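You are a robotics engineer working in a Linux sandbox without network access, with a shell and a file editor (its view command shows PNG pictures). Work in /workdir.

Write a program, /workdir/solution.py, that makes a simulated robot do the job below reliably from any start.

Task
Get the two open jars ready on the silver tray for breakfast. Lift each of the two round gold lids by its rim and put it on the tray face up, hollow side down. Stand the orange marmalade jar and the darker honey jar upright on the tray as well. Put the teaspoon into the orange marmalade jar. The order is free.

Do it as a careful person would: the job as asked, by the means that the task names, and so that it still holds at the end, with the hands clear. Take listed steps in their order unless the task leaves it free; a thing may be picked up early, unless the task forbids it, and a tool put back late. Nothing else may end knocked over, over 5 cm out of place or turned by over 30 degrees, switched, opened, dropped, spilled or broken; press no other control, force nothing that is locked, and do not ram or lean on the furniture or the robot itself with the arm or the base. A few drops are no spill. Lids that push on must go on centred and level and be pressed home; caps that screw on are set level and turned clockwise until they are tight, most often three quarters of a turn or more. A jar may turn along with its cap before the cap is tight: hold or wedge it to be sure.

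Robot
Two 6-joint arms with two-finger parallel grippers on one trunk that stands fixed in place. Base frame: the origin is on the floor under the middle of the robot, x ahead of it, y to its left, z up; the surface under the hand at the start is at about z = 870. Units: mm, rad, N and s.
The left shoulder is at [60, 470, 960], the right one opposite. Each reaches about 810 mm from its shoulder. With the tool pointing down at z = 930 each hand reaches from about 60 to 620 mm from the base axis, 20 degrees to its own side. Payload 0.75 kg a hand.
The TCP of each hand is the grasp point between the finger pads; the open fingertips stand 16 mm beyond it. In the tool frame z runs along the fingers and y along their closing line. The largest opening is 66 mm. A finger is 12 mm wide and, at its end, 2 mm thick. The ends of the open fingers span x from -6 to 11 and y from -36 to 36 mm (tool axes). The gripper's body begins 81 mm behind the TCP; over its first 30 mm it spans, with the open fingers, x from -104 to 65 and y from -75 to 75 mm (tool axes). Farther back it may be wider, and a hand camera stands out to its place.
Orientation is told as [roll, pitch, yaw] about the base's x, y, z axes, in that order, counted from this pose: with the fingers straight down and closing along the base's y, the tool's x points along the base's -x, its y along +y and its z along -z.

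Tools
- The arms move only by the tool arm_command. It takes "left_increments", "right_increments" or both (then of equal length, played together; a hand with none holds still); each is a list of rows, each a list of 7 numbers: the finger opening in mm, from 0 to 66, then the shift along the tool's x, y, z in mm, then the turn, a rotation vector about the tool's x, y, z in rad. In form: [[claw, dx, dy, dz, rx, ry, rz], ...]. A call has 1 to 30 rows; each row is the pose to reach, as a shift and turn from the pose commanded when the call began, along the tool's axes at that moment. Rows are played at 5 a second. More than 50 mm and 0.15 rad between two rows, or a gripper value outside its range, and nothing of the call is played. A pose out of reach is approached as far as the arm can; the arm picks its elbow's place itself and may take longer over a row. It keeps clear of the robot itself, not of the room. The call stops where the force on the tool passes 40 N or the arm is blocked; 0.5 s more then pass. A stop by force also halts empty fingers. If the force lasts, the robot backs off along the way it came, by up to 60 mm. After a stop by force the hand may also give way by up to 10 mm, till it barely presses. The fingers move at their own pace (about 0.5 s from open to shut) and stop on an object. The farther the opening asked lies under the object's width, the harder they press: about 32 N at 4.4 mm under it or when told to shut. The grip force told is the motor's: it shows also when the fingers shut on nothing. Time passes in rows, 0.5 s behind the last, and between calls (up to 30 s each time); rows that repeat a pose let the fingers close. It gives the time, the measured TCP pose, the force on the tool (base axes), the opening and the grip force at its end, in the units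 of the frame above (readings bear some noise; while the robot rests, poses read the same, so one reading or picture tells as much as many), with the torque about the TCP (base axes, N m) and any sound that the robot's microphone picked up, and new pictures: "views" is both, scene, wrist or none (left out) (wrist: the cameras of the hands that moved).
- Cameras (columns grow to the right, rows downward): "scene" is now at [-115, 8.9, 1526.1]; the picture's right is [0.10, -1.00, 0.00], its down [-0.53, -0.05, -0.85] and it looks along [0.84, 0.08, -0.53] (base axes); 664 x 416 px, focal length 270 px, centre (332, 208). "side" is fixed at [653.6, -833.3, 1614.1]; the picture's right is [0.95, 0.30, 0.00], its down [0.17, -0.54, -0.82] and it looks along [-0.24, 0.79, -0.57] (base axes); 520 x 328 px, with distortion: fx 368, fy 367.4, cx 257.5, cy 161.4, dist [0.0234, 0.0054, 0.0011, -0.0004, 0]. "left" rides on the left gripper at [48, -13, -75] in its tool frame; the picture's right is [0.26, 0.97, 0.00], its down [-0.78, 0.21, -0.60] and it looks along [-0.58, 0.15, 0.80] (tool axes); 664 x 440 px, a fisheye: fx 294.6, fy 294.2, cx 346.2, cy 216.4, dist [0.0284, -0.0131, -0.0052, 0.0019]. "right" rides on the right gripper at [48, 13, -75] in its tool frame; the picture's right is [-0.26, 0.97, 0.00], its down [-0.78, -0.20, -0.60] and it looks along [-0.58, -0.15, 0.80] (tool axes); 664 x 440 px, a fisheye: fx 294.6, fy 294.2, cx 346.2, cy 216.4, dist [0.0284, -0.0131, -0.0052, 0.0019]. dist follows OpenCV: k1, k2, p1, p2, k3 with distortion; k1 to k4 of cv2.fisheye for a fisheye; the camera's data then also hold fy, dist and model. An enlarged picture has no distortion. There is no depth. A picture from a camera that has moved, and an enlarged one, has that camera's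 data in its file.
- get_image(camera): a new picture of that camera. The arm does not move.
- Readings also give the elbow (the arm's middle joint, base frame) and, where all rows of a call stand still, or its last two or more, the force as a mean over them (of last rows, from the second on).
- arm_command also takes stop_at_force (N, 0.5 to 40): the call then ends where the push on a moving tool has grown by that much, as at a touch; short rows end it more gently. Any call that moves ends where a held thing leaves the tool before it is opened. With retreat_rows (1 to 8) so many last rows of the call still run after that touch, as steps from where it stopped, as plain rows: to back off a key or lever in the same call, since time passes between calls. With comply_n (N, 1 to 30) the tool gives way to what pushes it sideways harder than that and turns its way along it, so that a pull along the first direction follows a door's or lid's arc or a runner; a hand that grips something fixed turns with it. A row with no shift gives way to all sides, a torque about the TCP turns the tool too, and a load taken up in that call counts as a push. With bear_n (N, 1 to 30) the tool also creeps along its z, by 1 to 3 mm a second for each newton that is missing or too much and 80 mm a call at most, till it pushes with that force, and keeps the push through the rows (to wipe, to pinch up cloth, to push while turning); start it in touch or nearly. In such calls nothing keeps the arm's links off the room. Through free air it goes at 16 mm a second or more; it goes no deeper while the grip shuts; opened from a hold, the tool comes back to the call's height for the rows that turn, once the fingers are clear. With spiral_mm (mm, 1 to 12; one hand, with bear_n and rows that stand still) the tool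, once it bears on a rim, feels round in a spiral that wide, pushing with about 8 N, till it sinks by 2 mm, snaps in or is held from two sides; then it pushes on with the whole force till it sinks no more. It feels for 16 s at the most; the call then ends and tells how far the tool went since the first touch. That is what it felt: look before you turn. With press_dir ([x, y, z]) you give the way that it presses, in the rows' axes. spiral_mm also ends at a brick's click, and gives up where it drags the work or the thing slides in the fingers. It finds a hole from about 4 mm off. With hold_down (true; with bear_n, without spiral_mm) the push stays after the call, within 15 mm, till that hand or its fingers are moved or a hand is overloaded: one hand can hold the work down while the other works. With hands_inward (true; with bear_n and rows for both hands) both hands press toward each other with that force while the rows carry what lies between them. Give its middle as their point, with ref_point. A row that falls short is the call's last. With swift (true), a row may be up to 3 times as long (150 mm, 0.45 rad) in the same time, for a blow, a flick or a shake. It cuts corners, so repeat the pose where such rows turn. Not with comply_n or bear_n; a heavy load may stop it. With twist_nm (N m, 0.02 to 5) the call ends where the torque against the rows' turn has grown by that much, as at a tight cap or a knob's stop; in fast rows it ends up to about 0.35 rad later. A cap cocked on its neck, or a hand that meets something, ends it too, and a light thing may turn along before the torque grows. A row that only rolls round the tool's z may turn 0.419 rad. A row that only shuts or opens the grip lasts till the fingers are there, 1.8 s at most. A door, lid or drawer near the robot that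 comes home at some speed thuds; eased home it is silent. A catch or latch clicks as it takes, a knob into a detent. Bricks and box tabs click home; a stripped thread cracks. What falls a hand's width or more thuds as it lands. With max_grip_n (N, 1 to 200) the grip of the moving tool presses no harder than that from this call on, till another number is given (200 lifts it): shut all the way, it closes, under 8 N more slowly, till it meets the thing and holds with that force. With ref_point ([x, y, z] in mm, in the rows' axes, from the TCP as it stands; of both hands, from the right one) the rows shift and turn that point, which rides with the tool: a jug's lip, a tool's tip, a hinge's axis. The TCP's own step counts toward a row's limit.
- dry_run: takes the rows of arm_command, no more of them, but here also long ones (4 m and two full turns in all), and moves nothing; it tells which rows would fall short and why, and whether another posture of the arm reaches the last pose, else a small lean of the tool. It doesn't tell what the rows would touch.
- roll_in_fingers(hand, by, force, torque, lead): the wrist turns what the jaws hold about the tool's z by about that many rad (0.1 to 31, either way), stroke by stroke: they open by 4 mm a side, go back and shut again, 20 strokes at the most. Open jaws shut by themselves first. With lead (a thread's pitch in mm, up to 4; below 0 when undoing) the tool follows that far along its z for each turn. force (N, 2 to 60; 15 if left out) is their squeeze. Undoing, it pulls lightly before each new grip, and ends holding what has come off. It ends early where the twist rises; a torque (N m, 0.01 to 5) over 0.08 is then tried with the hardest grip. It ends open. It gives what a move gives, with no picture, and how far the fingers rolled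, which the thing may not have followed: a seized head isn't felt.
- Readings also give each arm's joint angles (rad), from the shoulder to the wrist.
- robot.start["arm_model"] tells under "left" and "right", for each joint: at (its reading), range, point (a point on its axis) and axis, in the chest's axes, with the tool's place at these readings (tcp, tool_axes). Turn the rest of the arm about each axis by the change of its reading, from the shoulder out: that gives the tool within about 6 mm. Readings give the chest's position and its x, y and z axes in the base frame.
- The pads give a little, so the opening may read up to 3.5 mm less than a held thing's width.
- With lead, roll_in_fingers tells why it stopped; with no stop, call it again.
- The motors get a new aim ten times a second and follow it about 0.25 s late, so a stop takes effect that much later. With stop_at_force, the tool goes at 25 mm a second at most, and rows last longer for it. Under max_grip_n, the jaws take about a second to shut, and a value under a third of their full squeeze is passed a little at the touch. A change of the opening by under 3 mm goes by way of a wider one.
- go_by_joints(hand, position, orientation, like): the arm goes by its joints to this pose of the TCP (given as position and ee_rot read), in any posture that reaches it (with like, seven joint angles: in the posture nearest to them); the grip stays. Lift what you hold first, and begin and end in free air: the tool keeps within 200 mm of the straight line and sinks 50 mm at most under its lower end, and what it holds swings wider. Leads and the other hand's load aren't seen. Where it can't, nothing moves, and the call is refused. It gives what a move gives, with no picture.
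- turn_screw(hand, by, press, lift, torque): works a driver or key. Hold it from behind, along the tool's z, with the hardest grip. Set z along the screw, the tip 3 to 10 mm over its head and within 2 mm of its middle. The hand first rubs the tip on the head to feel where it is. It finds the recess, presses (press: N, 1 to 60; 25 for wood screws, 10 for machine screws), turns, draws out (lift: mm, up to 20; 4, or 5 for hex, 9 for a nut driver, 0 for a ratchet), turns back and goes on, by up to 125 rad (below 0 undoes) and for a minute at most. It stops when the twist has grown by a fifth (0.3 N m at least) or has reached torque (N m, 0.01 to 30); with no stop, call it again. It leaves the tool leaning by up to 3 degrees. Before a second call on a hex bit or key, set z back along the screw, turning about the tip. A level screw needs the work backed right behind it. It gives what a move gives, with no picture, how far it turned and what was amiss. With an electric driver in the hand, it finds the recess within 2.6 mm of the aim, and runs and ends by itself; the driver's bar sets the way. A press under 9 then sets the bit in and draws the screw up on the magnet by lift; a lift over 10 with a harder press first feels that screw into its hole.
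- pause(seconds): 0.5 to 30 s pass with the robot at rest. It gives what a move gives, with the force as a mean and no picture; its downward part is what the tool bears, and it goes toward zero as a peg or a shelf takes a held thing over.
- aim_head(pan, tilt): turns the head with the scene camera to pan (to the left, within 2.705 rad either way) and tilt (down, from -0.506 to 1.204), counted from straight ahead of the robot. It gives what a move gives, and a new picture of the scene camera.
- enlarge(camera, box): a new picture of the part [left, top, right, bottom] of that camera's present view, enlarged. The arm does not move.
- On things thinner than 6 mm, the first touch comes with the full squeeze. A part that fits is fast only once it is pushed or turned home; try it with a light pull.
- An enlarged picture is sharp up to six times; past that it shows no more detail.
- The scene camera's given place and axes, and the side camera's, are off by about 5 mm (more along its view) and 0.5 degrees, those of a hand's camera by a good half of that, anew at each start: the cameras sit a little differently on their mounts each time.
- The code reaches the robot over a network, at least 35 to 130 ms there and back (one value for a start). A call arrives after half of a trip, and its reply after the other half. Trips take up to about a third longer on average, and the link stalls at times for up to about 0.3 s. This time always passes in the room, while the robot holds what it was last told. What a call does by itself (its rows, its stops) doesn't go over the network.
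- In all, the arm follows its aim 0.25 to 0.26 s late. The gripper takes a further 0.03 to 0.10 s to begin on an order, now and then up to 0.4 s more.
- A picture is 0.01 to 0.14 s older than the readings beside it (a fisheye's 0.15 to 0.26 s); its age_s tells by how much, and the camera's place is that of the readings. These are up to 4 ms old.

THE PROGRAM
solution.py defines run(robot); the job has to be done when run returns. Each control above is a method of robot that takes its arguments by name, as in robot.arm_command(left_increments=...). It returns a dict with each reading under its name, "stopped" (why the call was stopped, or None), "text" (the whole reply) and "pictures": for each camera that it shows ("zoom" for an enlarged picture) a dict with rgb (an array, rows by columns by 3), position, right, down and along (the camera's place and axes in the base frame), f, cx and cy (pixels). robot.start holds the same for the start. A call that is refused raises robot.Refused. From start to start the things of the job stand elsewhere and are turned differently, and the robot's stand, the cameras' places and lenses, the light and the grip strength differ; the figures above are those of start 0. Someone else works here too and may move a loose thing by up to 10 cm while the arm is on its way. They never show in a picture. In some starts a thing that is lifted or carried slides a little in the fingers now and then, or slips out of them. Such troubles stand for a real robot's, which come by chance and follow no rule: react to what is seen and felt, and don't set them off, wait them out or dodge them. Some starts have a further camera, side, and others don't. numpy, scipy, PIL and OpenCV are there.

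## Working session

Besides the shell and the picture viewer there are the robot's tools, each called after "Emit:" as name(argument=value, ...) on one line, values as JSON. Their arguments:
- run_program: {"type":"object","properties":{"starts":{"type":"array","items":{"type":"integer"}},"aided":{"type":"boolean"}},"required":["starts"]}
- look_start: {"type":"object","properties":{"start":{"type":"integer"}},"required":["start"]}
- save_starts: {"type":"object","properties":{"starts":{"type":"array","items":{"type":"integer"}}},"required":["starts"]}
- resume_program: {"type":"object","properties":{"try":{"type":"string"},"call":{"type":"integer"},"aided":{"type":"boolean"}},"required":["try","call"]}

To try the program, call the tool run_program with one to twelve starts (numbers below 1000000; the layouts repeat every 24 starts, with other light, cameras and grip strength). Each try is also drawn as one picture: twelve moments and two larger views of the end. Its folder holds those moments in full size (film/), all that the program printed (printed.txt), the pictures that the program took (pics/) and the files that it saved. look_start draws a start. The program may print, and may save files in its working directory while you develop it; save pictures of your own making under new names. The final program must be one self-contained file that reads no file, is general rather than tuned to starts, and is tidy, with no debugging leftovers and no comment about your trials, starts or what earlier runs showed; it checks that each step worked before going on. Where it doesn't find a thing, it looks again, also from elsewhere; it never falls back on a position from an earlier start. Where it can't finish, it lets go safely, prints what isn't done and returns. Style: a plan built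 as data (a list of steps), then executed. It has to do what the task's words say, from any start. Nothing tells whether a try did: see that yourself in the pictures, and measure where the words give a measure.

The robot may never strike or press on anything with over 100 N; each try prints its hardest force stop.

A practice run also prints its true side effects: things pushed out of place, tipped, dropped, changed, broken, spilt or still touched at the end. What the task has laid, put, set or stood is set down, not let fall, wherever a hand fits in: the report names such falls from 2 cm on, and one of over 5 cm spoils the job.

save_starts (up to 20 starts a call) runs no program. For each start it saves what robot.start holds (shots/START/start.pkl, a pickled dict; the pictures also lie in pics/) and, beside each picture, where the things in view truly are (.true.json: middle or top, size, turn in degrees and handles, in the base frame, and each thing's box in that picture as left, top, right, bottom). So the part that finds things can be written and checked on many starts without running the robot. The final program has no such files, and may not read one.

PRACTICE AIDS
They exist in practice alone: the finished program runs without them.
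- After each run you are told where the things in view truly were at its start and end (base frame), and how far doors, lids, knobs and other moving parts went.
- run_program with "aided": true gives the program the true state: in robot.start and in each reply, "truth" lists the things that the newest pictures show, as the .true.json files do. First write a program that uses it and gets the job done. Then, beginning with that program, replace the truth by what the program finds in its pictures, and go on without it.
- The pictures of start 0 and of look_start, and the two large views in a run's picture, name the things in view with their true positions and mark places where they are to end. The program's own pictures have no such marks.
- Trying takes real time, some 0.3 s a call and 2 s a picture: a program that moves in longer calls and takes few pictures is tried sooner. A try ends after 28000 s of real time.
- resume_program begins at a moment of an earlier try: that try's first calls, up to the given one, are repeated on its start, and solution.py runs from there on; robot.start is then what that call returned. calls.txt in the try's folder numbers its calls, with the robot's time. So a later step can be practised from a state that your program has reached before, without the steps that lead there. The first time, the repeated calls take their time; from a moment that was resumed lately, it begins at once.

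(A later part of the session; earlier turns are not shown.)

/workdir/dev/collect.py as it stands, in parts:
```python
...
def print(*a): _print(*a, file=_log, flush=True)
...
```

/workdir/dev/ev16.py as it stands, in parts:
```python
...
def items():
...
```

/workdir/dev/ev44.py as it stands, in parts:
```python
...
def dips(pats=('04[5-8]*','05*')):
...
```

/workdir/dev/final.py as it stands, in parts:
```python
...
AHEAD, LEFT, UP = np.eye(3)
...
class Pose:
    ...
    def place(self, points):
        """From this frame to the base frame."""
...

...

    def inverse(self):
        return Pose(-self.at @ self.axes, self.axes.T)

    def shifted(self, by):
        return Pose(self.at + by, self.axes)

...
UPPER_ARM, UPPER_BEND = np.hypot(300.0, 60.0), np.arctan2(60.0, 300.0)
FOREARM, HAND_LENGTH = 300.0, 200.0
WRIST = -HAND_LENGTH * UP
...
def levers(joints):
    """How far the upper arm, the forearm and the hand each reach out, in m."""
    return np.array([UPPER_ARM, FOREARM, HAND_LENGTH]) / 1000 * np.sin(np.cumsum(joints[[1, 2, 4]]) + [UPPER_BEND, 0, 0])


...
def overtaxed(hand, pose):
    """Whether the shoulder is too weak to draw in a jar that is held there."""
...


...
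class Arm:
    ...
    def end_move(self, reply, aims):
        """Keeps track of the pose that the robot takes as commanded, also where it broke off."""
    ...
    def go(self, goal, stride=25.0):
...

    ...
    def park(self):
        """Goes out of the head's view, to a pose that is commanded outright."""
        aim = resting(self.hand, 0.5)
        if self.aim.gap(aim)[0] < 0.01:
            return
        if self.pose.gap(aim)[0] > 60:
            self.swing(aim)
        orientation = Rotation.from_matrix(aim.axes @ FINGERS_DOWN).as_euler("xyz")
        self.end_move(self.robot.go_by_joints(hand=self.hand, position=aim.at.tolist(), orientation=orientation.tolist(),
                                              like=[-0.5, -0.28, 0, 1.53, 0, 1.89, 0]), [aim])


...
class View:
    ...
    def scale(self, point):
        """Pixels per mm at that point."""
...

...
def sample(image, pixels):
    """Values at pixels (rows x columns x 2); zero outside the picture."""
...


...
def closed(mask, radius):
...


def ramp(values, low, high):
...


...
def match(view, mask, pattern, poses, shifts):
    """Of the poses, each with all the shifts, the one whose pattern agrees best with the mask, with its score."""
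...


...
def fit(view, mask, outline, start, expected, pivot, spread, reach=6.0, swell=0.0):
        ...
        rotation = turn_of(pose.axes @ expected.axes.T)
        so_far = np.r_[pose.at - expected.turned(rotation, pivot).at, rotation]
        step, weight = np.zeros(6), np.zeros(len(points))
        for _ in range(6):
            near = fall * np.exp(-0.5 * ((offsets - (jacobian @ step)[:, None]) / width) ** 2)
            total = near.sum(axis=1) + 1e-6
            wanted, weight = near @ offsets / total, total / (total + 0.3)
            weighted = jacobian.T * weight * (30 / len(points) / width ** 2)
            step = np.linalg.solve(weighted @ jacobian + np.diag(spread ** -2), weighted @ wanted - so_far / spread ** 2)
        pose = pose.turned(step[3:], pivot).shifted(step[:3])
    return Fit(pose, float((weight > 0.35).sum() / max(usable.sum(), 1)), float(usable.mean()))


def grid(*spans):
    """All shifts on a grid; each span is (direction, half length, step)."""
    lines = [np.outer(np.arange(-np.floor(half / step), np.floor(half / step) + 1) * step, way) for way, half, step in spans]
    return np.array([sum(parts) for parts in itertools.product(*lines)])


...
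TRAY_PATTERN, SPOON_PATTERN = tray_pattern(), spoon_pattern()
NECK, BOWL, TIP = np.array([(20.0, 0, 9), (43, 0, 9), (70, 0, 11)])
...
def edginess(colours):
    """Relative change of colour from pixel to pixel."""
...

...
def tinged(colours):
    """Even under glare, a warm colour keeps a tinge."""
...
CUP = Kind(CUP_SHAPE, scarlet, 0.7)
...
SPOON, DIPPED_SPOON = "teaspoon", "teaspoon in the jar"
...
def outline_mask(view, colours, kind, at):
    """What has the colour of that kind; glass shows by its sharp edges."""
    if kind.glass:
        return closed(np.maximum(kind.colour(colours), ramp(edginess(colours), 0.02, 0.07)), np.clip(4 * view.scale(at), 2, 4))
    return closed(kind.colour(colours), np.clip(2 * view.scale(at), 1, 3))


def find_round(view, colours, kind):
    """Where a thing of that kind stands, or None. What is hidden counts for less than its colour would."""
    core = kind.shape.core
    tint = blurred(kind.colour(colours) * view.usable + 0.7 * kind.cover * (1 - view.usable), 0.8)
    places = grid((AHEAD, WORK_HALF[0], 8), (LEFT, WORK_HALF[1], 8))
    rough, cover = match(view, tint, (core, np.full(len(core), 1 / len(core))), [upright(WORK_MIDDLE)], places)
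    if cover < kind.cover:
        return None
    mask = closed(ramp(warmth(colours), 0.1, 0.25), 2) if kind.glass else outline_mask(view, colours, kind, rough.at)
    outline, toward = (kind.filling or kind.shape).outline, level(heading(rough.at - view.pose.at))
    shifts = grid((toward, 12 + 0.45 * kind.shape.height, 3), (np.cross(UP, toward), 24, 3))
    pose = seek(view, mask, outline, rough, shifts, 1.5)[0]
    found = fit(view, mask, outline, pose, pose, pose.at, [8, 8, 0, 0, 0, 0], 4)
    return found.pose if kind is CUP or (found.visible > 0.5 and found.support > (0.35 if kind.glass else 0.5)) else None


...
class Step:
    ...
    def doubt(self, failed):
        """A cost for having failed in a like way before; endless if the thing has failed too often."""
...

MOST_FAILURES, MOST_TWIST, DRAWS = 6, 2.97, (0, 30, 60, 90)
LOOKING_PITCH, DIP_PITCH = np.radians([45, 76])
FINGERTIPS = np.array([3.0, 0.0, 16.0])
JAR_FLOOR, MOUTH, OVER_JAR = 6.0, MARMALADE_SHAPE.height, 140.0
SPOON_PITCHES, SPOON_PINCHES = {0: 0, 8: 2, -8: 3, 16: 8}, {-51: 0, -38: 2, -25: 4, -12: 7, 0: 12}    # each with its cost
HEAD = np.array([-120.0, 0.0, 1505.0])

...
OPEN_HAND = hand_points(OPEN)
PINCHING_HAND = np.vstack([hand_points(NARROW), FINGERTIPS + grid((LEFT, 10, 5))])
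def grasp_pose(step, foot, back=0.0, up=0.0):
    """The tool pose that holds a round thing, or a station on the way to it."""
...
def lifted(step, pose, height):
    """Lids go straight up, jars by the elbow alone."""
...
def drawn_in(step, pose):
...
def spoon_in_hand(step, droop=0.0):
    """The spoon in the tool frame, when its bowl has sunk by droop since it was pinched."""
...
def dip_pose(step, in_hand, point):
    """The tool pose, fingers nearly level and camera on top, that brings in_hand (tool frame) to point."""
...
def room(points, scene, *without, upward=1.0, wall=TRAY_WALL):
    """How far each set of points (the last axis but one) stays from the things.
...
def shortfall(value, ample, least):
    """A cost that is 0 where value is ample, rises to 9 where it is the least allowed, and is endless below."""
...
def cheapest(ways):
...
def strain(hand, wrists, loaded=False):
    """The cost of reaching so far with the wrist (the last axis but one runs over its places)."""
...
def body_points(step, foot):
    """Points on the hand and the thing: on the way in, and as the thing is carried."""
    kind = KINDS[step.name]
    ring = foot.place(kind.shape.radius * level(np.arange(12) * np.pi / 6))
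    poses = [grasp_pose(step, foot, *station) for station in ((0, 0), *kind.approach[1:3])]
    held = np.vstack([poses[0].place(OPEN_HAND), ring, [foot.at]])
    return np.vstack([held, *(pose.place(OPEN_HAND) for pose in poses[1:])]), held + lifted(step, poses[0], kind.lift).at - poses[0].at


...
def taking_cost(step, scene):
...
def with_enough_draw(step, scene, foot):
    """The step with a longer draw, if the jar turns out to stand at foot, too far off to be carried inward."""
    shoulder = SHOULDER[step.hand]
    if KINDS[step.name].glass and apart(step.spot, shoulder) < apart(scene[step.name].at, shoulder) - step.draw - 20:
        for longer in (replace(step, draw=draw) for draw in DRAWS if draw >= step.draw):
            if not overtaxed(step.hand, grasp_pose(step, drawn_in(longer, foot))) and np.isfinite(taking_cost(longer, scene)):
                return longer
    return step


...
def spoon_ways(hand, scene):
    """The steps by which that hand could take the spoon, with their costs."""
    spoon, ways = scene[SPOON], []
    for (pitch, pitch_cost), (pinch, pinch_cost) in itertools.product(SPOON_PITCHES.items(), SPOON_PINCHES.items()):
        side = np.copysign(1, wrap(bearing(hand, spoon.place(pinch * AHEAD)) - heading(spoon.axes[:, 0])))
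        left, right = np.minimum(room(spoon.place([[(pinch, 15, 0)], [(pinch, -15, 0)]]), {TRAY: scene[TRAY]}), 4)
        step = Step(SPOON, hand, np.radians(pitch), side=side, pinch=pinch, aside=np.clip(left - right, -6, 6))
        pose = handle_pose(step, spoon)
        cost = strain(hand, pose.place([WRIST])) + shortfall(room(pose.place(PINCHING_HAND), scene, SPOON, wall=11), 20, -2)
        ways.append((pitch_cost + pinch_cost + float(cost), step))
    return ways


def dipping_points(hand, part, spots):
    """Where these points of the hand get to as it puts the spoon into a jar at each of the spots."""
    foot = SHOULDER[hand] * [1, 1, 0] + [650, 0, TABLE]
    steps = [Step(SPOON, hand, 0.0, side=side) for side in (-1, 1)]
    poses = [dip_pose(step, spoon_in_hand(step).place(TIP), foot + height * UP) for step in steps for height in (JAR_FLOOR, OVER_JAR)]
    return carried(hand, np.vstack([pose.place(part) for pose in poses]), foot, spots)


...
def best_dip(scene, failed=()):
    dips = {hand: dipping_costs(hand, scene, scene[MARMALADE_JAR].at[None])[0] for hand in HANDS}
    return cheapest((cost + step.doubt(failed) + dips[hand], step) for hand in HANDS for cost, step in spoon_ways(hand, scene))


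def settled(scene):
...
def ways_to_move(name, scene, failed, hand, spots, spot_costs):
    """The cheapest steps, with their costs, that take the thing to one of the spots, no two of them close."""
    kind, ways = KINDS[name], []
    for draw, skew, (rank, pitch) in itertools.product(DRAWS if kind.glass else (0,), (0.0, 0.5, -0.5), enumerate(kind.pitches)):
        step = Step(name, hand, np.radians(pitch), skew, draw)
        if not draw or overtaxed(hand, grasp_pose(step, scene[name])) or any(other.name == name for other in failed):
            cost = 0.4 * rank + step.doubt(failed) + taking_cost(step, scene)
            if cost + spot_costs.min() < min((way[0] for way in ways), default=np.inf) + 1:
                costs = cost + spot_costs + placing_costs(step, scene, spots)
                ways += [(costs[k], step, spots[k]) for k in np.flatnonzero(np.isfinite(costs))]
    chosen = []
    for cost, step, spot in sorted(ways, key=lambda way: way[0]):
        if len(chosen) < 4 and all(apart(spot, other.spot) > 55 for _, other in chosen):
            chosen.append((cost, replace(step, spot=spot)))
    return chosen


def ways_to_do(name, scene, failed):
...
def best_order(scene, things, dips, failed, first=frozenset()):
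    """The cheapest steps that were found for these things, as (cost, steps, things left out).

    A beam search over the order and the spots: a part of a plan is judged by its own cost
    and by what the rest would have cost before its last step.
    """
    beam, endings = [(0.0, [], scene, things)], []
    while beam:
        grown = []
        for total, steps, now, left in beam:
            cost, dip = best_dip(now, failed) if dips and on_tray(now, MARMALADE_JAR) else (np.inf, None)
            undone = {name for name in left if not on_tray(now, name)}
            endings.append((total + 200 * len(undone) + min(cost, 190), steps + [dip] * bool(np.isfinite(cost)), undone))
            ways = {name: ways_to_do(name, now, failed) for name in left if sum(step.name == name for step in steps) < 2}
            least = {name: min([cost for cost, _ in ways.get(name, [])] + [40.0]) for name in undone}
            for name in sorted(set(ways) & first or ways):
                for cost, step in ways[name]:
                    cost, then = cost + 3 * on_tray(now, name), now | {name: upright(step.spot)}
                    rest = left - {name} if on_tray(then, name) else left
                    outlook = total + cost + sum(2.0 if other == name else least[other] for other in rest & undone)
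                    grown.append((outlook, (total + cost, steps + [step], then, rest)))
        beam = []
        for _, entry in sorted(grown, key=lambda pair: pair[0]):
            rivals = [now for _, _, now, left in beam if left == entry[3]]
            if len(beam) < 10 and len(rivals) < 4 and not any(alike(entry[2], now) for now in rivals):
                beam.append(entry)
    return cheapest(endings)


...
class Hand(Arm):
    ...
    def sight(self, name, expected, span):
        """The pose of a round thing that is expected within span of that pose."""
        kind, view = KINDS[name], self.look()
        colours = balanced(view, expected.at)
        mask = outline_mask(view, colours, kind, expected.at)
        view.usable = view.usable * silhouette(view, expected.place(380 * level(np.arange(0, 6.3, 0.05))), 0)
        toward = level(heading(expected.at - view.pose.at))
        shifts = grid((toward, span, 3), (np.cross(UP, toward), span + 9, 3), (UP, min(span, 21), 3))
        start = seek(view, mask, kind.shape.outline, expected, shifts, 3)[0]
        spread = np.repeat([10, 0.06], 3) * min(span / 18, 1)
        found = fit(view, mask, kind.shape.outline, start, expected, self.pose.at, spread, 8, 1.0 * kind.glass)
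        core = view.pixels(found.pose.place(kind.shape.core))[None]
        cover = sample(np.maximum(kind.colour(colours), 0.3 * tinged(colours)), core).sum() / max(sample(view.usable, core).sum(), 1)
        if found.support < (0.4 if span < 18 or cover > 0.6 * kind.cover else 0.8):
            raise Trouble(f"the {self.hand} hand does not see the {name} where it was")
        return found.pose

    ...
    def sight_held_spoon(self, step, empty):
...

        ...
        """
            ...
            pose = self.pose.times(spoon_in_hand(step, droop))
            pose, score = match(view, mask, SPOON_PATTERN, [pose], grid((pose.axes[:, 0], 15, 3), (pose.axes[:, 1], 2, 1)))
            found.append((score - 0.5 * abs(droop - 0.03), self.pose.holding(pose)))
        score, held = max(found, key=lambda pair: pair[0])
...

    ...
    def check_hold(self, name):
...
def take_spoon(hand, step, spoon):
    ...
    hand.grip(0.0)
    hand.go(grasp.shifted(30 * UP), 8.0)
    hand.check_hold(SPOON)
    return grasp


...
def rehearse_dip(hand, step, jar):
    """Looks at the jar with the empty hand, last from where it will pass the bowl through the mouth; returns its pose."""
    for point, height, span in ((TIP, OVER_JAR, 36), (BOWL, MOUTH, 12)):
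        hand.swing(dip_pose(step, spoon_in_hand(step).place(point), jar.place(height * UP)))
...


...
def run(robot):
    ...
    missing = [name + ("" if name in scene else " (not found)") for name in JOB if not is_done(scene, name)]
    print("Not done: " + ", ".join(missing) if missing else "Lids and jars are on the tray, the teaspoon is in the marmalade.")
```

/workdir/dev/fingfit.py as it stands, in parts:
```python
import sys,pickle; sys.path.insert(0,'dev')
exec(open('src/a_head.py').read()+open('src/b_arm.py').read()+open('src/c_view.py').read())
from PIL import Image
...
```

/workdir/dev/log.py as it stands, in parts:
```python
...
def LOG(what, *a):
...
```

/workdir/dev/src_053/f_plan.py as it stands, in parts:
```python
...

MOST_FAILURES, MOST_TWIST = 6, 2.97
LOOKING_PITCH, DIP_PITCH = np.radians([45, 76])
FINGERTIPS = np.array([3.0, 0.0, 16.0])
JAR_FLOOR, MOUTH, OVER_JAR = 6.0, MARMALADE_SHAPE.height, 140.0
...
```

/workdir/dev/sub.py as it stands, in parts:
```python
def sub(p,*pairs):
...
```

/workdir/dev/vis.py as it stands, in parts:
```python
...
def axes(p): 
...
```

```bash
cd /workdir && python - <<'E'
exec(open('dev/sub.py').read())
sub('src/a_head.py','''    def inverse(self):
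        return Pose(-self.at @ self.axes, self.axes.T)

''','')
sub('src/b_arm.py',
'''    return np.array([UPPER_ARM, FOREARM, HAND_LENGTH]) / 1000 * np.sin(np.cumsum(joints[[1, 2, 4]]) + [UPPER_BEND, 0, 0])
''','''    slants = np.cumsum(joints[[1, 2, 4]]) + [UPPER_BEND, 0, 0]
    return np.array([UPPER_ARM, FOREARM, HAND_LENGTH]) / 1000 * np.sin(slants)
''',
'''        self.end_move(self.robot.go_by_joints(hand=self.hand, position=aim.at.tolist(), orientation=orientation.tolist(),
                                              like=[-0.5, -0.28, 0, 1.53, 0, 1.89, 0]), [aim])
''','''        reply = self.robot.go_by_joints(hand=self.hand, position=aim.at.tolist(), orientation=orientation.tolist(),
                                        like=[-0.5, -0.28, 0, 1.53, 0, 1.89, 0])
        self.end_move(reply, [aim])
''')
sub('src/c_view.py',
'''            step = np.linalg.solve(weighted @ jacobian + np.diag(spread ** -2), weighted @ wanted - so_far / spread ** 2)
''','''            stiffness = weighted @ jacobian + np.diag(spread ** -2)
            step = np.linalg.solve(stiffness, weighted @ wanted - so_far / spread ** 2)
''',
'''    lines = [np.outer(np.arange(-np.floor(half / step), np.floor(half / step) + 1) * step, way) for way, half, step in spans]
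''','''    lines = [np.outer(np.arange(-np.floor(half / step), np.floor(half / step) + 1) * step, way)
             for way, half, step in spans]
''')
sub('src/e_find.py',
'''        return closed(np.maximum(kind.colour(colours), ramp(edginess(colours), 0.02, 0.07)), np.clip(4 * view.scale(at), 2, 4))
''','''        glass = ramp(edginess(colours), 0.02, 0.07)
        return closed(np.maximum(kind.colour(colours), glass), np.clip(4 * view.scale(at), 2, 4))
''',
'''    return found.pose if kind is CUP or (found.visible > 0.5 and found.support > (0.35 if kind.glass else 0.5)) else None
''','''    convincing = found.visible > 0.5 and found.support > (0.35 if kind.glass else 0.5)
    return found.pose if convincing or kind is CUP else None
''')
sub('src/f_plan.py',
'''SPOON_PITCHES, SPOON_PINCHES = {0: 0, 8: 2, -8: 3, 16: 8}, {-51: 0, -38: 2, -25: 4, -12: 7, 0: 12}    # each with its cost
''','''SPOON_PITCHES = {0: 0, 8: 2, -8: 3, 16: 8}                  # leans of the tool, in degrees, with their costs
SPOON_PINCHES = {-51: 0, -38: 2, -25: 4, -12: 7, 0: 12}     # places along the handle, with their costs
''',
'''    return np.vstack([held, *(pose.place(OPEN_HAND) for pose in poses[1:])]), held + lifted(step, poses[0], kind.lift).at - poses[0].at
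''','''    rise = lifted(step, poses[0], kind.lift).at - poses[0].at
    return np.vstack([held, *(pose.place(OPEN_HAND) for pose in poses[1:])]), held + rise
''',
'''            if not overtaxed(step.hand, grasp_pose(step, drawn_in(longer, foot))) and np.isfinite(taking_cost(longer, scene)):
''','''            enough = not overtaxed(step.hand, grasp_pose(step, drawn_in(longer, foot)))
            if enough and np.isfinite(taking_cost(longer, scene)):
''',
'''        cost = strain(hand, pose.place([WRIST])) + shortfall(room(pose.place(PINCHING_HAND), scene, SPOON, wall=11), 20, -2)
''','''        gap = room(pose.place(PINCHING_HAND), scene, SPOON, wall=11)
        cost = strain(hand, pose.place([WRIST])) + shortfall(gap, 20, -2)
''',
'''    poses = [dip_pose(step, spoon_in_hand(step).place(TIP), foot + height * UP) for step in steps for height in (JAR_FLOOR, OVER_JAR)]
''','''    poses = [dip_pose(step, spoon_in_hand(step).place(TIP), foot + height * UP)
             for step in steps for height in (JAR_FLOOR, OVER_JAR)]
''',
'''    return cheapest((cost + step.doubt(failed) + dips[hand], step) for hand in HANDS for cost, step in spoon_ways(hand, scene))
''','''    return cheapest((cost + step.doubt(failed) + dips[hand], step)
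                    for hand in HANDS for cost, step in spoon_ways(hand, scene))
''',
'''    for draw, skew, (rank, pitch) in itertools.product(DRAWS if kind.glass else (0,), (0.0, 0.5, -0.5), enumerate(kind.pitches)):
''','''    draws = DRAWS if kind.glass else (0,)
    for draw, skew, (rank, pitch) in itertools.product(draws, SKEWS, enumerate(kind.pitches)):
''',
'''MOST_FAILURES, MOST_TWIST, DRAWS = 6, 2.97, (0, 30, 60, 90)
''','''MOST_FAILURES, MOST_TWIST = 6, 2.97
DRAWS, SKEWS = (0, 30, 60, 90), (0.0, 0.5, -0.5)
''',
'''            endings.append((total + 200 * len(undone) + min(cost, 190), steps + [dip] * bool(np.isfinite(cost)), undone))
            ways = {name: ways_to_do(name, now, failed) for name in left if sum(step.name == name for step in steps) < 2}
''','''            ending = [dip] if np.isfinite(cost) else []
            endings.append((total + 200 * len(undone) + min(cost, 190), steps + ending, undone))
            moved = [step.name for step in steps]
            ways = {name: ways_to_do(name, now, failed) for name in left if moved.count(name) < 2}
''')
sub('src/g_hand.py',
'''        cover = sample(np.maximum(kind.colour(colours), 0.3 * tinged(colours)), core).sum() / max(sample(view.usable, core).sum(), 1)
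''','''        tint = np.maximum(kind.colour(colours), 0.3 * tinged(colours))
        cover = sample(tint, core).sum() / max(sample(view.usable, core).sum(), 1)
''',
'''            pose, score = match(view, mask, SPOON_PATTERN, [pose], grid((pose.axes[:, 0], 15, 3), (pose.axes[:, 1], 2, 1)))
''','''            shifts = grid((pose.axes[:, 0], 15, 3), (pose.axes[:, 1], 2, 1))
            pose, score = match(view, mask, SPOON_PATTERN, [pose], shifts)
''')
sub('src/h_do.py',
'''    """Looks at the jar with the empty hand, last from where it will pass the bowl through the mouth; returns its pose."""
''','''    """The jar's pose as the empty hand sees it, last from where it will pass the bowl through the mouth."""
''',
'''    hand.go(grasp.shifted(30 * UP), 8.0)
    LOG('look', hand, 'spoon lifted')
    hand.check_hold(SPOON)
''','''    for height in (12, 30):
        hand.go(grasp.shifted(height * UP), 8.0)
        hand.check_hold(SPOON)
    LOG('look', hand, 'spoon lifted')
''',
'''    print("Not done: " + ", ".join(missing) if missing else "Lids and jars are on the tray, the teaspoon is in the marmalade.")
''','''    if missing:
        print("Not done: " + ", ".join(missing))
    else:
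        print("Lids and jars are on the tray, the teaspoon is in the marmalade.")
''')
E
sh dev/final.sh; awk 'length>120{print FILENAME": "FNR}' dev/final.py; sed -n '/^def best_order/,/^def make_plan/p' dev/final.py; timeout 200 python dev/ev56.py 056:143:7; python - <<'E'
import importlib.util
s=importlib.util.spec_from_file_location('f','/workdir/dev/final.py'); m=importlib.util.module_from_spec(s)
import sys; sys.modules['f']=m; s.loader.exec_module(m); print('imports ok')
E
```

```text
 1522  9003 72470 dev/final.py
def best_order(scene, things, dips, failed, first=frozenset()):
    """The cheapest steps that were found for these things, as (cost, steps, things left out).

    A beam search over the order and the spots: a part of a plan is judged by its own cost
    and by what the rest would have cost before its last step.
    """
    beam, endings = [(0.0, [], scene, things)], []
    while beam:
        grown = []
        for total, steps, now, left in beam:
            cost, dip = best_dip(now, failed) if dips and on_tray(now, MARMALADE_JAR) else (np.inf, None)
            undone = {name for name in left if not on_tray(now, name)}
            ending = [dip] if np.isfinite(cost) else []
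            endings.append((total + 200 * len(undone) + min(cost, 190), steps + ending, undone))
            moved = [step.name for step in steps]
            ways = {name: ways_to_do(name, now, failed) for name in left if moved.count(name) < 2}
            least = {name: min([cost for cost, _ in ways.get(name, [])] + [40.0]) for name in undone}
            for name in sorted(set(ways) & first or ways):
                for cost, step in ways[name]:
                    cost, then = cost + 3 * on_tray(now, name), now | {name: upright(step.spot)}
                    rest = left - {name} if on_tray(then, name) else left
                    outlook = total + cost + sum(2.0 if other == name else least[other] for other in rest & undone)
                    grown.append((outlook, (total + cost, steps + [step], then, rest)))
        beam = []
        for _, entry in sorted(grown, key=lambda pair: pair[0]):
            rivals = [now for _, _, now, left in beam if left == entry[3]]
            if len(beam) < 10 and len(rivals) < 4 and not any(alike(entry[2], now) for now in rivals):
                beam.append(entry)
    return cheapest(endings)


def make_plan(scene, to_do, failed):
056:143:7 18s cost 41.9  firR25[ 565. -161.] honR55[ 664. -185.] secL25[405.  40.] secR25[ 483. -193.] marL65d30[492. -80.] teaL0-51
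imports ok
```

```bash
cd /workdir && cp dev/final.py solution.py && cp -r src dev/src_058 && cp dev/final.py dev/final_058.py && grep -c -E "LOG|DEBUG" solution.py
```

```text
0
```

Emit:
run_program(starts=[165,166,167,168,169,170,171,172,173,174,175,176])

```text
start 165: the program ran to its end; ended at 301 s after 168 calls; force stops 0; side effects: none; picture: runs/058_start165/film.png
truly, at the start (base frame, mm): lid middle [505.0, 310.0, 877.0], turned -180.0 degrees; baking tray middle [595.0, 50.0, 879.0], turned -90.0 degrees; lid middle [505.0, -210.0, 877.0], turned -180.0 degrees; honey jar middle [746.0, -308.0, 918.0], turned -29.0 degrees; orange marmalade jar middle [596.0, 424.0, 921.0], turned -50.0 degrees; teaspoon middle [405.0, 68.0, 877.0], turned 115.0 degrees
truly, at the end (base frame, mm): lid middle [575.0, 73.0, 881.0], turned 164.0 degrees; baking tray middle [595.0, 50.0, 879.0], turned -90.0 degrees; lid middle [549.0, -58.0, 881.0], turned -170.0 degrees; honey jar middle [632.0, -60.0, 922.0], turned -7.0 degrees; orange marmalade jar middle [628.0, 155.0, 925.0], turned -74.0 degrees; teaspoon middle [631.0, 151.0, 943.0], turned 125.0 degrees; hob power key middle [399.0, -875.0, 874.0], slid to -0.0 (shut 0.0, open 2.0); hob minus key middle [399.0, -915.0, 874.0], slid to -0.0 (shut 0.0, open 2.0)
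truly, parts that move: hob power key slides from 0 (shut) to 2 (open) mm: -0 at the start, -0 to -0 on the way, -0 at the end; hob minus key slides from 0 (shut) to 2 (open) mm: -0 at the start, -0 to -0 on the way, -0 at the end; island upper wide drawer slides from 0 (shut) to 430 (open) mm: 0 at the start, 0 to 0 on the way, 0 at the end
Lids and jars are on the tray, the teaspoon is in the marmalade.

start 166: the program ran to its end; ended at 333 s after 177 calls; force stops 0; side effects: none; picture: runs/058_start166/film.png
truly, at the start (base frame, mm): lid middle [470.0, 361.0, 877.0], turned -180.0 degrees; baking tray middle [560.0, 101.0, 879.0], turned -90.0 degrees; lid middle [470.0, -159.0, 877.0], turned -180.0 degrees; honey jar middle [695.0, -215.0, 918.0], turned -108.0 degrees; orange marmalade jar middle [714.0, 420.0, 921.0], turned -158.0 degrees; teaspoon middle [357.0, 38.0, 877.0], turned -55.0 degrees; hob power key middle [399.0, -675.0, 874.0], slid to -0.0 (shut 0.0, open 2.0); hob minus key middle [399.0, -715.0, 874.0], slid to -0.0 (shut 0.0, open 2.0); hob plus key middle [399.0, -755.0, 874.0], slid to -0.0 (shut 0.0, open 2.0)
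truly, at the end (base frame, mm): lid middle [534.0, 186.0, 881.0], turned 164.0 degrees; baking tray middle [560.0, 101.0, 879.0], turned -90.0 degrees; lid middle [502.0, -9.0, 881.0], turned -171.0 degrees; honey jar middle [592.0, -16.0, 922.0], turned -91.0 degrees; orange marmalade jar middle [615.0, 118.0, 925.0], turned 175.0 degrees; teaspoon middle [626.0, 117.0, 944.0], turned 121.0 degrees; hob power key middle [399.0, -675.0, 874.0], slid to -0.0 (shut 0.0, open 2.0); hob minus key middle [399.0, -715.0, 874.0], slid to -0.0 (shut 0.0, open 2.0); hob plus key middle [399.0, -755.0, 874.0], slid to -0.0 (shut 0.0, open 2.0); hob one zone key middle [399.0, -815.0, 874.0], slid to -0.0 (shut 0.0, open 2.0); hob two zone key middle [399.0, -855.0, 874.0], slid to -0.0 (shut 0.0, open 2.0); hob three zone key middle [399.0, -895.0, 874.0], slid to -0.0 (shut 0.0, open 2.0)
truly, parts that move: hob power key slides from 0 (shut) to 2 (open) mm: -0 at the start, -0 to -0 on the way, -0 at the end; hob minus key slides from 0 (shut) to 2 (open) mm: -0 at the start, -0 to -0 on the way, -0 at the end; hob plus key slides from 0 (shut) to 2 (open) mm: -0 at the start, -0 to -0 on the way, -0 at the end; hob one zone key slides from 0 (shut) to 2 (open) mm: -0 at the start, -0 to -0 on the way, -0 at the end; hob two zone key slides from 0 (shut) to 2 (open) mm: -0 at the start, -0 to -0 on the way, -0 at the end; hob three zone key slides from 0 (shut) to 2 (open) mm: -0 at the start, -0 to -0 on the way, -0 at the end; island upper wide drawer slides from 0 (shut) to 430 (open) mm: 0 at the start, 0 to 0 on the way, 0 at the end
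Lids and jars are on the tray, the teaspoon is in the marmalade.

start 167: the program ran to its end; ended at 316 s after 177 calls; force stops 0; side effects: none; picture: runs/058_start167/film.png
truly, at the start (base frame, mm): lid middle [470.0, 149.0, 877.0], turned 180.0 degrees; baking tray middle [586.0, -125.0, 879.0], turned 3.0 degrees; lid middle [470.0, -371.0, 877.0], turned 180.0 degrees; honey jar middle [667.0, -487.0, 918.0], turned -66.0 degrees; orange marmalade jar middle [706.0, 170.0, 921.0], turned 79.0 degrees; teaspoon middle [338.0, 113.0, 877.0], turned -152.0 degrees
truly, at the end (base frame, mm): lid middle [471.0, -76.0, 881.0], turned 165.0 degrees; baking tray middle [586.0, -125.0, 879.0], turned 3.0 degrees; lid middle [507.0, -161.0, 881.0], turned -159.0 degrees; honey jar middle [627.0, -183.0, 922.0], turned -41.0 degrees; orange marmalade jar middle [555.0, -72.0, 925.0], turned 56.0 degrees; teaspoon middle [558.0, -78.0, 943.0], turned 175.0 degrees; hob power key middle [399.0, -875.0, 874.0], slid to -0.0 (shut 0.0, open 2.0); hob minus key middle [399.0, -915.0, 874.0], slid to -0.0 (shut 0.0, open 2.0)
truly, parts that move: hob power key slides from 0 (shut) to 2 (open) mm: -0 at the start, -0 to -0 on the way, -0 at the end; hob minus key slides from 0 (shut) to 2 (open) mm: -0 at the start, -0 to -0 on the way, -0 at the end; island upper wide drawer slides from 0 (shut) to 430 (open) mm: 0 at the start, 0 to 0 on the way, 0 at the end
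Lids and jars are on the tray, the teaspoon is in the marmalade.

start 168: the program ran to its end; ended at 312 s after 175 calls; force stops 0; side effects: none; picture: runs/058_start168/film.png
truly, at the start (base frame, mm): lid middle [470.0, 356.0, 877.0], turned -180.0 degrees; baking tray middle [560.0, 96.0, 879.0], turned -90.0 degrees; lid middle [470.0, -164.0, 877.0], turned -180.0 degrees; honey jar middle [660.0, -283.0, 918.0], turned -17.0 degrees; orange marmalade jar middle [702.0, 359.0, 921.0], turned 30.0 degrees; teaspoon middle [361.0, 286.0, 877.0], turned -111.0 degrees; hob power key middle [399.0, -775.0, 874.0], slid to -0.0 (shut 0.0, open 2.0)
truly, at the end (base frame, mm): lid middle [528.0, 178.0, 881.0], turned 164.0 degrees; baking tray middle [560.0, 96.0, 879.0], turned -90.0 degrees; lid middle [500.0, -12.0, 881.0], turned -168.0 degrees; honey jar middle [588.0, -19.0, 922.0], turned 4.0 degrees; orange marmalade jar middle [606.0, 106.0, 925.0], turned 8.0 degrees; teaspoon middle [615.0, 107.0, 945.0], turned 177.0 degrees; hob power key middle [399.0, -775.0, 874.0], slid to -0.0 (shut 0.0, open 2.0); hob minus key middle [399.0, -815.0, 874.0], slid to -0.0 (shut 0.0, open 2.0); hob plus key middle [399.0, -855.0, 874.0], slid to -0.0 (shut 0.0, open 2.0); hob one zone key middle [399.0, -915.0, 874.0], slid to -0.0 (shut 0.0, open 2.0)
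truly, parts that move: hob power key slides from 0 (shut) to 2 (open) mm: -0 at the start, -0 to -0 on the way, -0 at the end; hob minus key slides from 0 (shut) to 2 (open) mm: -0 at the start, -0 to -0 on the way, -0 at the end; hob plus key slides from 0 (shut) to 2 (open) mm: -0 at the start, -0 to -0 on the way, -0 at the end; hob one zone key slides from 0 (shut) to 2 (open) mm: -0 at the start, -0 to -0 on the way, -0 at the end; island upper wide drawer slides from 0 (shut) to 430 (open) mm: 0 at the start, 0 to 0 on the way, 0 at the end
Lids and jars are on the tray, the teaspoon is in the marmalade.

start 169: the program ran to its end; ended at 301 s after 167 calls; force stops 0; side effects: none; picture: runs/058_start169/film.png
truly, at the start (base frame, mm): lid middle [470.0, 274.0, 877.0], turned 180.0 degrees; baking tray middle [560.0, 14.0, 879.0], turned -90.0 degrees; lid middle [470.0, -246.0, 877.0], turned 180.0 degrees; honey jar middle [619.0, -357.0, 918.0], turned 115.0 degrees; orange marmalade jar middle [709.0, 302.0, 921.0], turned -144.0 degrees; teaspoon middle [325.0, 20.0, 877.0], turned -55.0 degrees
truly, at the end (base frame, mm): lid middle [532.0, 96.0, 881.0], turned 167.0 degrees; baking tray middle [560.0, 14.0, 879.0], turned -90.0 degrees; lid middle [504.0, -96.0, 881.0], turned -167.0 degrees; honey jar middle [604.0, -99.0, 922.0], turned 139.0 degrees; orange marmalade jar middle [543.0, 2.0, 925.0], turned -174.0 degrees; teaspoon middle [548.0, -2.0, 943.0], turned 104.0 degrees; hob power key middle [399.0, -775.0, 874.0], slid to -0.0 (shut 0.0, open 2.0); hob minus key middle [399.0, -815.0, 874.0], slid to -0.0 (shut 0.0, open 2.0); hob plus key middle [399.0, -855.0, 874.0], slid to -0.0 (shut 0.0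, open 2.0); hob one zone key middle [399.0, -915.0, 874.0], slid to -0.0 (shut 0.0, open 2.0)
truly, parts that move: hob power key slides from 0 (shut) to 2 (open) mm: -0 at the start, -0 to -0 on the way, -0 at the end; hob minus key slides from 0 (shut) to 2 (open) mm: -0 at the start, -0 to -0 on the way, -0 at the end; hob plus key slides from 0 (shut) to 2 (open) mm: -0 at the start, -0 to -0 on the way, -0 at the end; hob one zone key slides from 0 (shut) to 2 (open) mm: -0 at the start, -0 to -0 on the way, -0 at the end; island upper wide drawer slides from 0 (shut) to 430 (open) mm: 0 at the start, 0 to 0 on the way, 0 at the end
Lids and jars are on the tray, the teaspoon is in the marmalade.

start 170: the program ran to its end; ended at 317 s after 175 calls; force stops 0; side effects: none; picture: runs/058_start170/film.png
truly, at the start (base frame, mm): lid middle [470.0, 164.0, 877.0], turned 180.0 degrees; baking tray middle [596.0, -141.0, 879.0], turned -3.0 degrees; lid middle [470.0, -356.0, 877.0], turned 180.0 degrees; honey jar middle [666.0, -478.0, 918.0], turned -40.0 degrees; orange marmalade jar middle [724.0, 230.0, 921.0], turned -118.0 degrees; teaspoon middle [316.0, 86.0, 877.0], turned 72.0 degrees
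truly, at the end (base frame, mm): lid middle [480.0, -82.0, 881.0], turned 165.0 degrees; baking tray middle [596.0, -141.0, 879.0], turned -3.0 degrees; lid middle [509.0, -163.0, 881.0], turned -161.0 degrees; honey jar middle [639.0, -180.0, 922.0], turned -16.0 degrees; orange marmalade jar middle [560.0, -91.0, 925.0], turned -149.0 degrees; teaspoon middle [573.0, -90.0, 946.0], turned -169.0 degrees
truly, parts that move: hob power key slides from 0 (shut) to 2 (open) mm: -0 at the start, -0 to -0 on the way, -0 at the end; island upper wide drawer slides from 0 (shut) to 430 (open) mm: 0 at the start, 0 to 0 on the way, 0 at the end
Lids and jars are on the tray, the teaspoon is in the marmalade.

start 171: the program ran to its end; ended at 376 s after 208 calls; force stops 0; side effects: none; picture: runs/058_start171/film.png
truly, at the start (base frame, mm): lid middle [470.0, -39.0, 877.0], turned -180.0 degrees; baking tray middle [560.0, -299.0, 879.0], turned -90.0 degrees; lid middle [470.0, -559.0, 877.0], turned -180.0 degrees; honey jar middle [740.0, -561.0, 918.0], turned -34.0 degrees; orange marmalade jar middle [627.0, 76.0, 921.0], turned 118.0 degrees; teaspoon middle [310.0, -279.0, 877.0], turned 61.0 degrees
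truly, at the end (base frame, mm): lid middle [541.0, -190.0, 881.0], turned 163.0 degrees; baking tray middle [560.0, -299.0, 879.0], turned -90.0 degrees; lid middle [527.0, -386.0, 881.0], turned -161.0 degrees; honey jar middle [618.0, -414.0, 922.0], turned -22.0 degrees; orange marmalade jar middle [616.0, -265.0, 925.0], turned 68.0 degrees; teaspoon middle [625.0, -267.0, 945.0], turned 155.0 degrees
truly, parts that move: island upper wide drawer slides from 0 (shut) to 430 (open) mm: 0 at the start, 0 to 0 on the way, 0 at the end
Lids and jars are on the tray, the teaspoon is in the marmalade.

start 172: the program ran to its end; ended at 300 s after 166 calls; force stops 0; side effects: none; picture: runs/058_start172/film.png
truly, at the start (base frame, mm): lid middle [470.0, 200.0, 877.0], turned 180.0 degrees; baking tray middle [560.0, -60.0, 879.0], turned -90.0 degrees; lid middle [470.0, -320.0, 877.0], turned 180.0 degrees; honey jar middle [639.0, -460.0, 918.0], turned 69.0 degrees; orange marmalade jar middle [579.0, 256.0, 921.0], turned -62.0 degrees; teaspoon middle [340.0, 93.0, 877.0], turned -159.0 degrees
truly, at the end (base frame, mm): lid middle [502.0, 47.0, 881.0], turned 168.0 degrees; baking tray middle [560.0, -60.0, 879.0], turned -90.0 degrees; lid middle [507.0, -168.0, 881.0], turned -166.0 degrees; honey jar middle [606.0, -166.0, 922.0], turned 98.0 degrees; orange marmalade jar middle [502.0, -48.0, 925.0], turned -89.0 degrees; teaspoon middle [507.0, -55.0, 944.0], turned 143.0 degrees; hob power key middle [399.0, -925.0, 874.0], slid to -0.0 (shut 0.0, open 2.0)
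truly, parts that move: hob power key slides from 0 (shut) to 2 (open) mm: -0 at the start, -0 to -0 on the way, -0 at the end; island upper wide drawer slides from 0 (shut) to 430 (open) mm: 0 at the start, 0 to 0 on the way, 0 at the end
Lids and jars are on the tray, the teaspoon is in the marmalade.

start 173: the program ran to its end; ended at 318 s after 175 calls; force stops 0; side effects: none; picture: runs/058_start173/film.png
truly, at the start (base frame, mm): lid middle [470.0, 205.0, 877.0], turned 180.0 degrees; baking tray middle [560.0, -55.0, 879.0], turned -90.0 degrees; lid middle [470.0, -315.0, 877.0], turned 180.0 degrees; honey jar middle [584.0, -445.0, 918.0], turned 123.0 degrees; orange marmalade jar middle [624.0, 350.0, 921.0], turned -155.0 degrees; teaspoon middle [327.0, -49.0, 877.0], turned 44.0 degrees
truly, at the end (base frame, mm): lid middle [534.0, 26.0, 881.0], turned 169.0 degrees; baking tray middle [560.0, -55.0, 879.0], turned -90.0 degrees; lid middle [518.0, -175.0, 881.0], turned -168.0 degrees; honey jar middle [606.0, -176.0, 922.0], turned 147.0 degrees; orange marmalade jar middle [515.0, -69.0, 925.0], turned 168.0 degrees; teaspoon middle [521.0, -63.0, 944.0], turned -121.0 degrees; hob power key middle [399.0, -875.0, 874.0], slid to -0.0 (shut 0.0, open 2.0); hob minus key middle [399.0, -915.0, 874.0], slid to -0.0 (shut 0.0, open 2.0)
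truly, parts that move: hob power key slides from 0 (shut) to 2 (open) mm: -0 at the start, -0 to -0 on the way, -0 at the end; hob minus key slides from 0 (shut) to 2 (open) mm: -0 at the start, -0 to -0 on the way, -0 at the end; island upper wide drawer slides from 0 (shut) to 430 (open) mm: 0 at the start, 0 to 0 on the way, 0 at the end
Lids and jars are on the tray, the teaspoon is in the marmalade.

start 174: the program ran to its end; ended at 414 s after 232 calls; force stops 0; side effects: none; picture: runs/058_start174/film.png
truly, at the start (base frame, mm): lid middle [470.0, 142.0, 877.0], turned 180.0 degrees; baking tray middle [584.0, -129.0, 879.0], turned 91.0 degrees; lid middle [470.0, -378.0, 877.0], turned 180.0 degrees; honey jar middle [557.0, -466.0, 918.0], turned 18.0 degrees; orange marmalade jar middle [615.0, 244.0, 921.0], turned 155.0 degrees; teaspoon middle [340.0, 38.0, 877.0], turned 170.0 degrees
truly, at the end (base frame, mm): lid middle [530.0, -244.0, 881.0], turned 142.0 degrees; baking tray middle [584.0, -129.0, 879.0], turned 91.0 degrees; lid middle [556.0, -160.0, 881.0], turned -162.0 degrees; honey jar middle [630.0, -246.0, 922.0], turned 39.0 degrees; orange marmalade jar middle [533.0, -21.0, 925.0], turned 128.0 degrees; teaspoon middle [541.0, -21.0, 945.0], turned -167.0 degrees
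truly, parts that move: island upper wide drawer slides from 0 (shut) to 430 (open) mm: 0 at the start, 0 to 0 on the way, 0 at the end
Lids and jars are on the tray, the teaspoon is in the marmalade.

start 175: the program ran to its end; ended at 316 s after 168 calls; force stops 0; side effects: none; picture: runs/058_start175/film.png
truly, at the start (base frame, mm): lid middle [470.0, 212.0, 877.0], turned 180.0 degrees; baking tray middle [560.0, -48.0, 879.0], turned -90.0 degrees; lid middle [470.0, -308.0, 877.0], turned 180.0 degrees; honey jar middle [746.0, -283.0, 918.0], turned -2.0 degrees; orange marmalade jar middle [734.0, 234.0, 921.0], turned -39.0 degrees; teaspoon middle [318.0, 116.0, 877.0], turned 47.0 degrees
truly, at the end (base frame, mm): lid middle [534.0, 33.0, 881.0], turned 168.0 degrees; baking tray middle [560.0, -48.0, 879.0], turned -90.0 degrees; lid middle [532.0, -129.0, 881.0], turned -167.0 degrees; honey jar middle [613.0, -67.0, 922.0], turned 20.0 degrees; orange marmalade jar middle [614.0, 64.0, 925.0], turned -54.0 degrees; teaspoon middle [621.0, 60.0, 944.0], turned 118.0 degrees; hob power key middle [399.0, -875.0, 874.0], slid to -0.0 (shut 0.0, open 2.0); hob minus key middle [399.0, -915.0, 874.0], slid to -0.0 (shut 0.0, open 2.0)
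truly, parts that move: hob power key slides from 0 (shut) to 2 (open) mm: -0 at the start, -0 to -0 on the way, -0 at the end; hob minus key slides from 0 (shut) to 2 (open) mm: -0 at the start, -0 to -0 on the way, -0 at the end; island upper wide drawer slides from 0 (shut) to 430 (open) mm: 0 at the start, 0 to 0 on the way, 0 at the end
Lids and jars are on the tray, the teaspoon is in the marmalade.

start 176: the program ran to its end; ended at 329 s after 178 calls; force stops 0; side effects: none; picture: runs/058_start176/film.png
truly, at the start (base frame, mm): lid middle [470.0, 453.0, 877.0], turned -180.0 degrees; baking tray middle [560.0, 193.0, 879.0], turned -90.0 degrees; lid middle [470.0, -67.0, 877.0], turned -180.0 degrees; honey jar middle [562.0, -149.0, 918.0], turned 68.0 degrees; orange marmalade jar middle [734.0, 457.0, 921.0], turned 32.0 degrees; teaspoon middle [366.0, 151.0, 877.0], turned -89.0 degrees
truly, at the end (base frame, mm): lid middle [533.0, 272.0, 881.0], turned 160.0 degrees; baking tray middle [560.0, 193.0, 879.0], turned -90.0 degrees; lid middle [577.0, 125.0, 881.0], turned -161.0 degrees; honey jar middle [507.0, 72.0, 922.0], turned 88.0 degrees; orange marmalade jar middle [610.0, 220.0, 925.0], turned 8.0 degrees; teaspoon middle [619.0, 221.0, 945.0], turned -174.0 degrees; hob power key middle [399.0, -825.0, 874.0], slid to -0.0 (shut 0.0, open 2.0); hob minus key middle [399.0, -865.0, 874.0], slid to -0.0 (shut 0.0, open 2.0)
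truly, parts that move: hob power key slides from 0 (shut) to 2 (open) mm: -0 at the start, -0 to -0 on the way, -0 at the end; hob minus key slides from 0 (shut) to 2 (open) mm: -0 at the start, -0 to -0 on the way, -0 at the end; hob plus key slides from 0 (shut) to 2 (open) mm: -0 at the start, -0 to -0 on the way, -0 at the end; island upper wide drawer slides from 0 (shut) to 430 (open) mm: 0 at the start, 0 to 0 on the way, 0 at the end
Lids and jars are on the tray, the teaspoon is in the marmalade.
```

```bash
cd /workdir; ls runs/058_start165 runs/058_start165/film | tr '\n' ' '; python - <<'E'
from PIL import Image
print(Image.open('runs/058_start165/film.png').size)
import numpy as np
R={165:((595,50,-90),[(575,73),(549,-58)],(632,-60),(628,155),(631,151)),166:((560,101,-90),[(534,186),(502,-9)],(592,-16),(615,118),(626,117)),
167:((586,-125,3),[(471,-76),(507,-161)],(627,-183),(555,-72),(558,-78)),168:((560,96,-90),[(528,178),(500,-12)],(588,-19),(606,106),(615,107)),
169:((560,14,-90),[(532,96),(504,-96)],(604,-99),(543,2),(548,-2)),170:((596,-141,-3),[(480,-82),(509,-163)],(639,-180),(560,-91),(573,-90)),
171:((560,-299,-90),[(541,-190),(527,-386)],(618,-414),(616,-265),(625,-267)),172:((560,-60,-90),[(502,47),(507,-168)],(606,-166),(502,-48),(507,-55)),
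173:((560,-55,-90),[(534,26),(518,-175)],(606,-176),(515,-69),(521,-63)),174:((584,-129,91),[(530,-244),(556,-160)],(630,-246),(533,-21),(541,-21)),
175:((560,-48,-90),[(534,33),(532,-129)],(613,-67),(614,64),(621,60)),176:((560,193,-90),[(533,272),(577,125)],(507,72),(610,220),(619,221))}
for s,(t,l,h,m,sp) in R.items():
    a=np.radians(t[2]); M=np.array([[np.cos(a),-np.sin(a)],[np.sin(a),np.cos(a)]])
    mg=lambda p,r:int((np.array([178,118])-np.abs((np.array(p)-t[:2])@M)).min()-r)
    print(s,'margin to wall',[mg(p,30.5) for p in l],mg(h,35),mg(m,36),'spoon off axis %.0f'%np.hypot(*np.subtract(sp,m)))
E
for s in $(seq 165 176); do echo -n "$s: "; grep -c -i -E "stopped" runs/058_start$s/calls.txt; done | tr '\n' ' '; head -5 runs/058_start174/calls.txt
```

```text
runs/058_start165: calls.txt film film.png pics printed.txt solution.py  runs/058_start165/film: 00_0s.png 01_24s.png 02_48s.png 03_66s.png 04_85s.png 05_104s.png 06_132s.png 07_159s.png 08_195s.png 09_226s.png 10_283s.png 11_301s.png (1280, 1000)
165 margin to wall [67, 39] 33 37 spoon off axis 5
166 margin to wall [61, 29] 26 27 spoon off axis 11
167 margin to wall [32, 55] 22 27 spoon off axis 7
168 margin to wall [55, 27] 28 36 spoon off axis 9
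169 margin to wall [59, 31] 30 65 spoon off axis 6
170 margin to wall [28, 60] 46 33 spoon off axis 13
171 margin to wall [38, 54] 25 26 spoon off axis 9
172 margin to wall [29, 34] 37 24 spoon off axis 9
173 margin to wall [61, 27] 22 37 spoon off axis 8
174 margin to wall [31, 58] 25 32 spoon off axis 8
175 margin to wall [61, 59] 30 27 spoon off axis 8
176 margin to wall [60, 70] 22 32 spoon off axis 9
165: 0 166: 0 167: 0 168: 0 169: 0 170: 0 171: 0 172: 0 173: 0 174: 0 175: 0 176: 0 1 2.3 s arm_command
2 3.0 s go_by_joints
3 7.8 s arm_command
4 8.6 s go_by_joints
5 9.8 s aim_head
```

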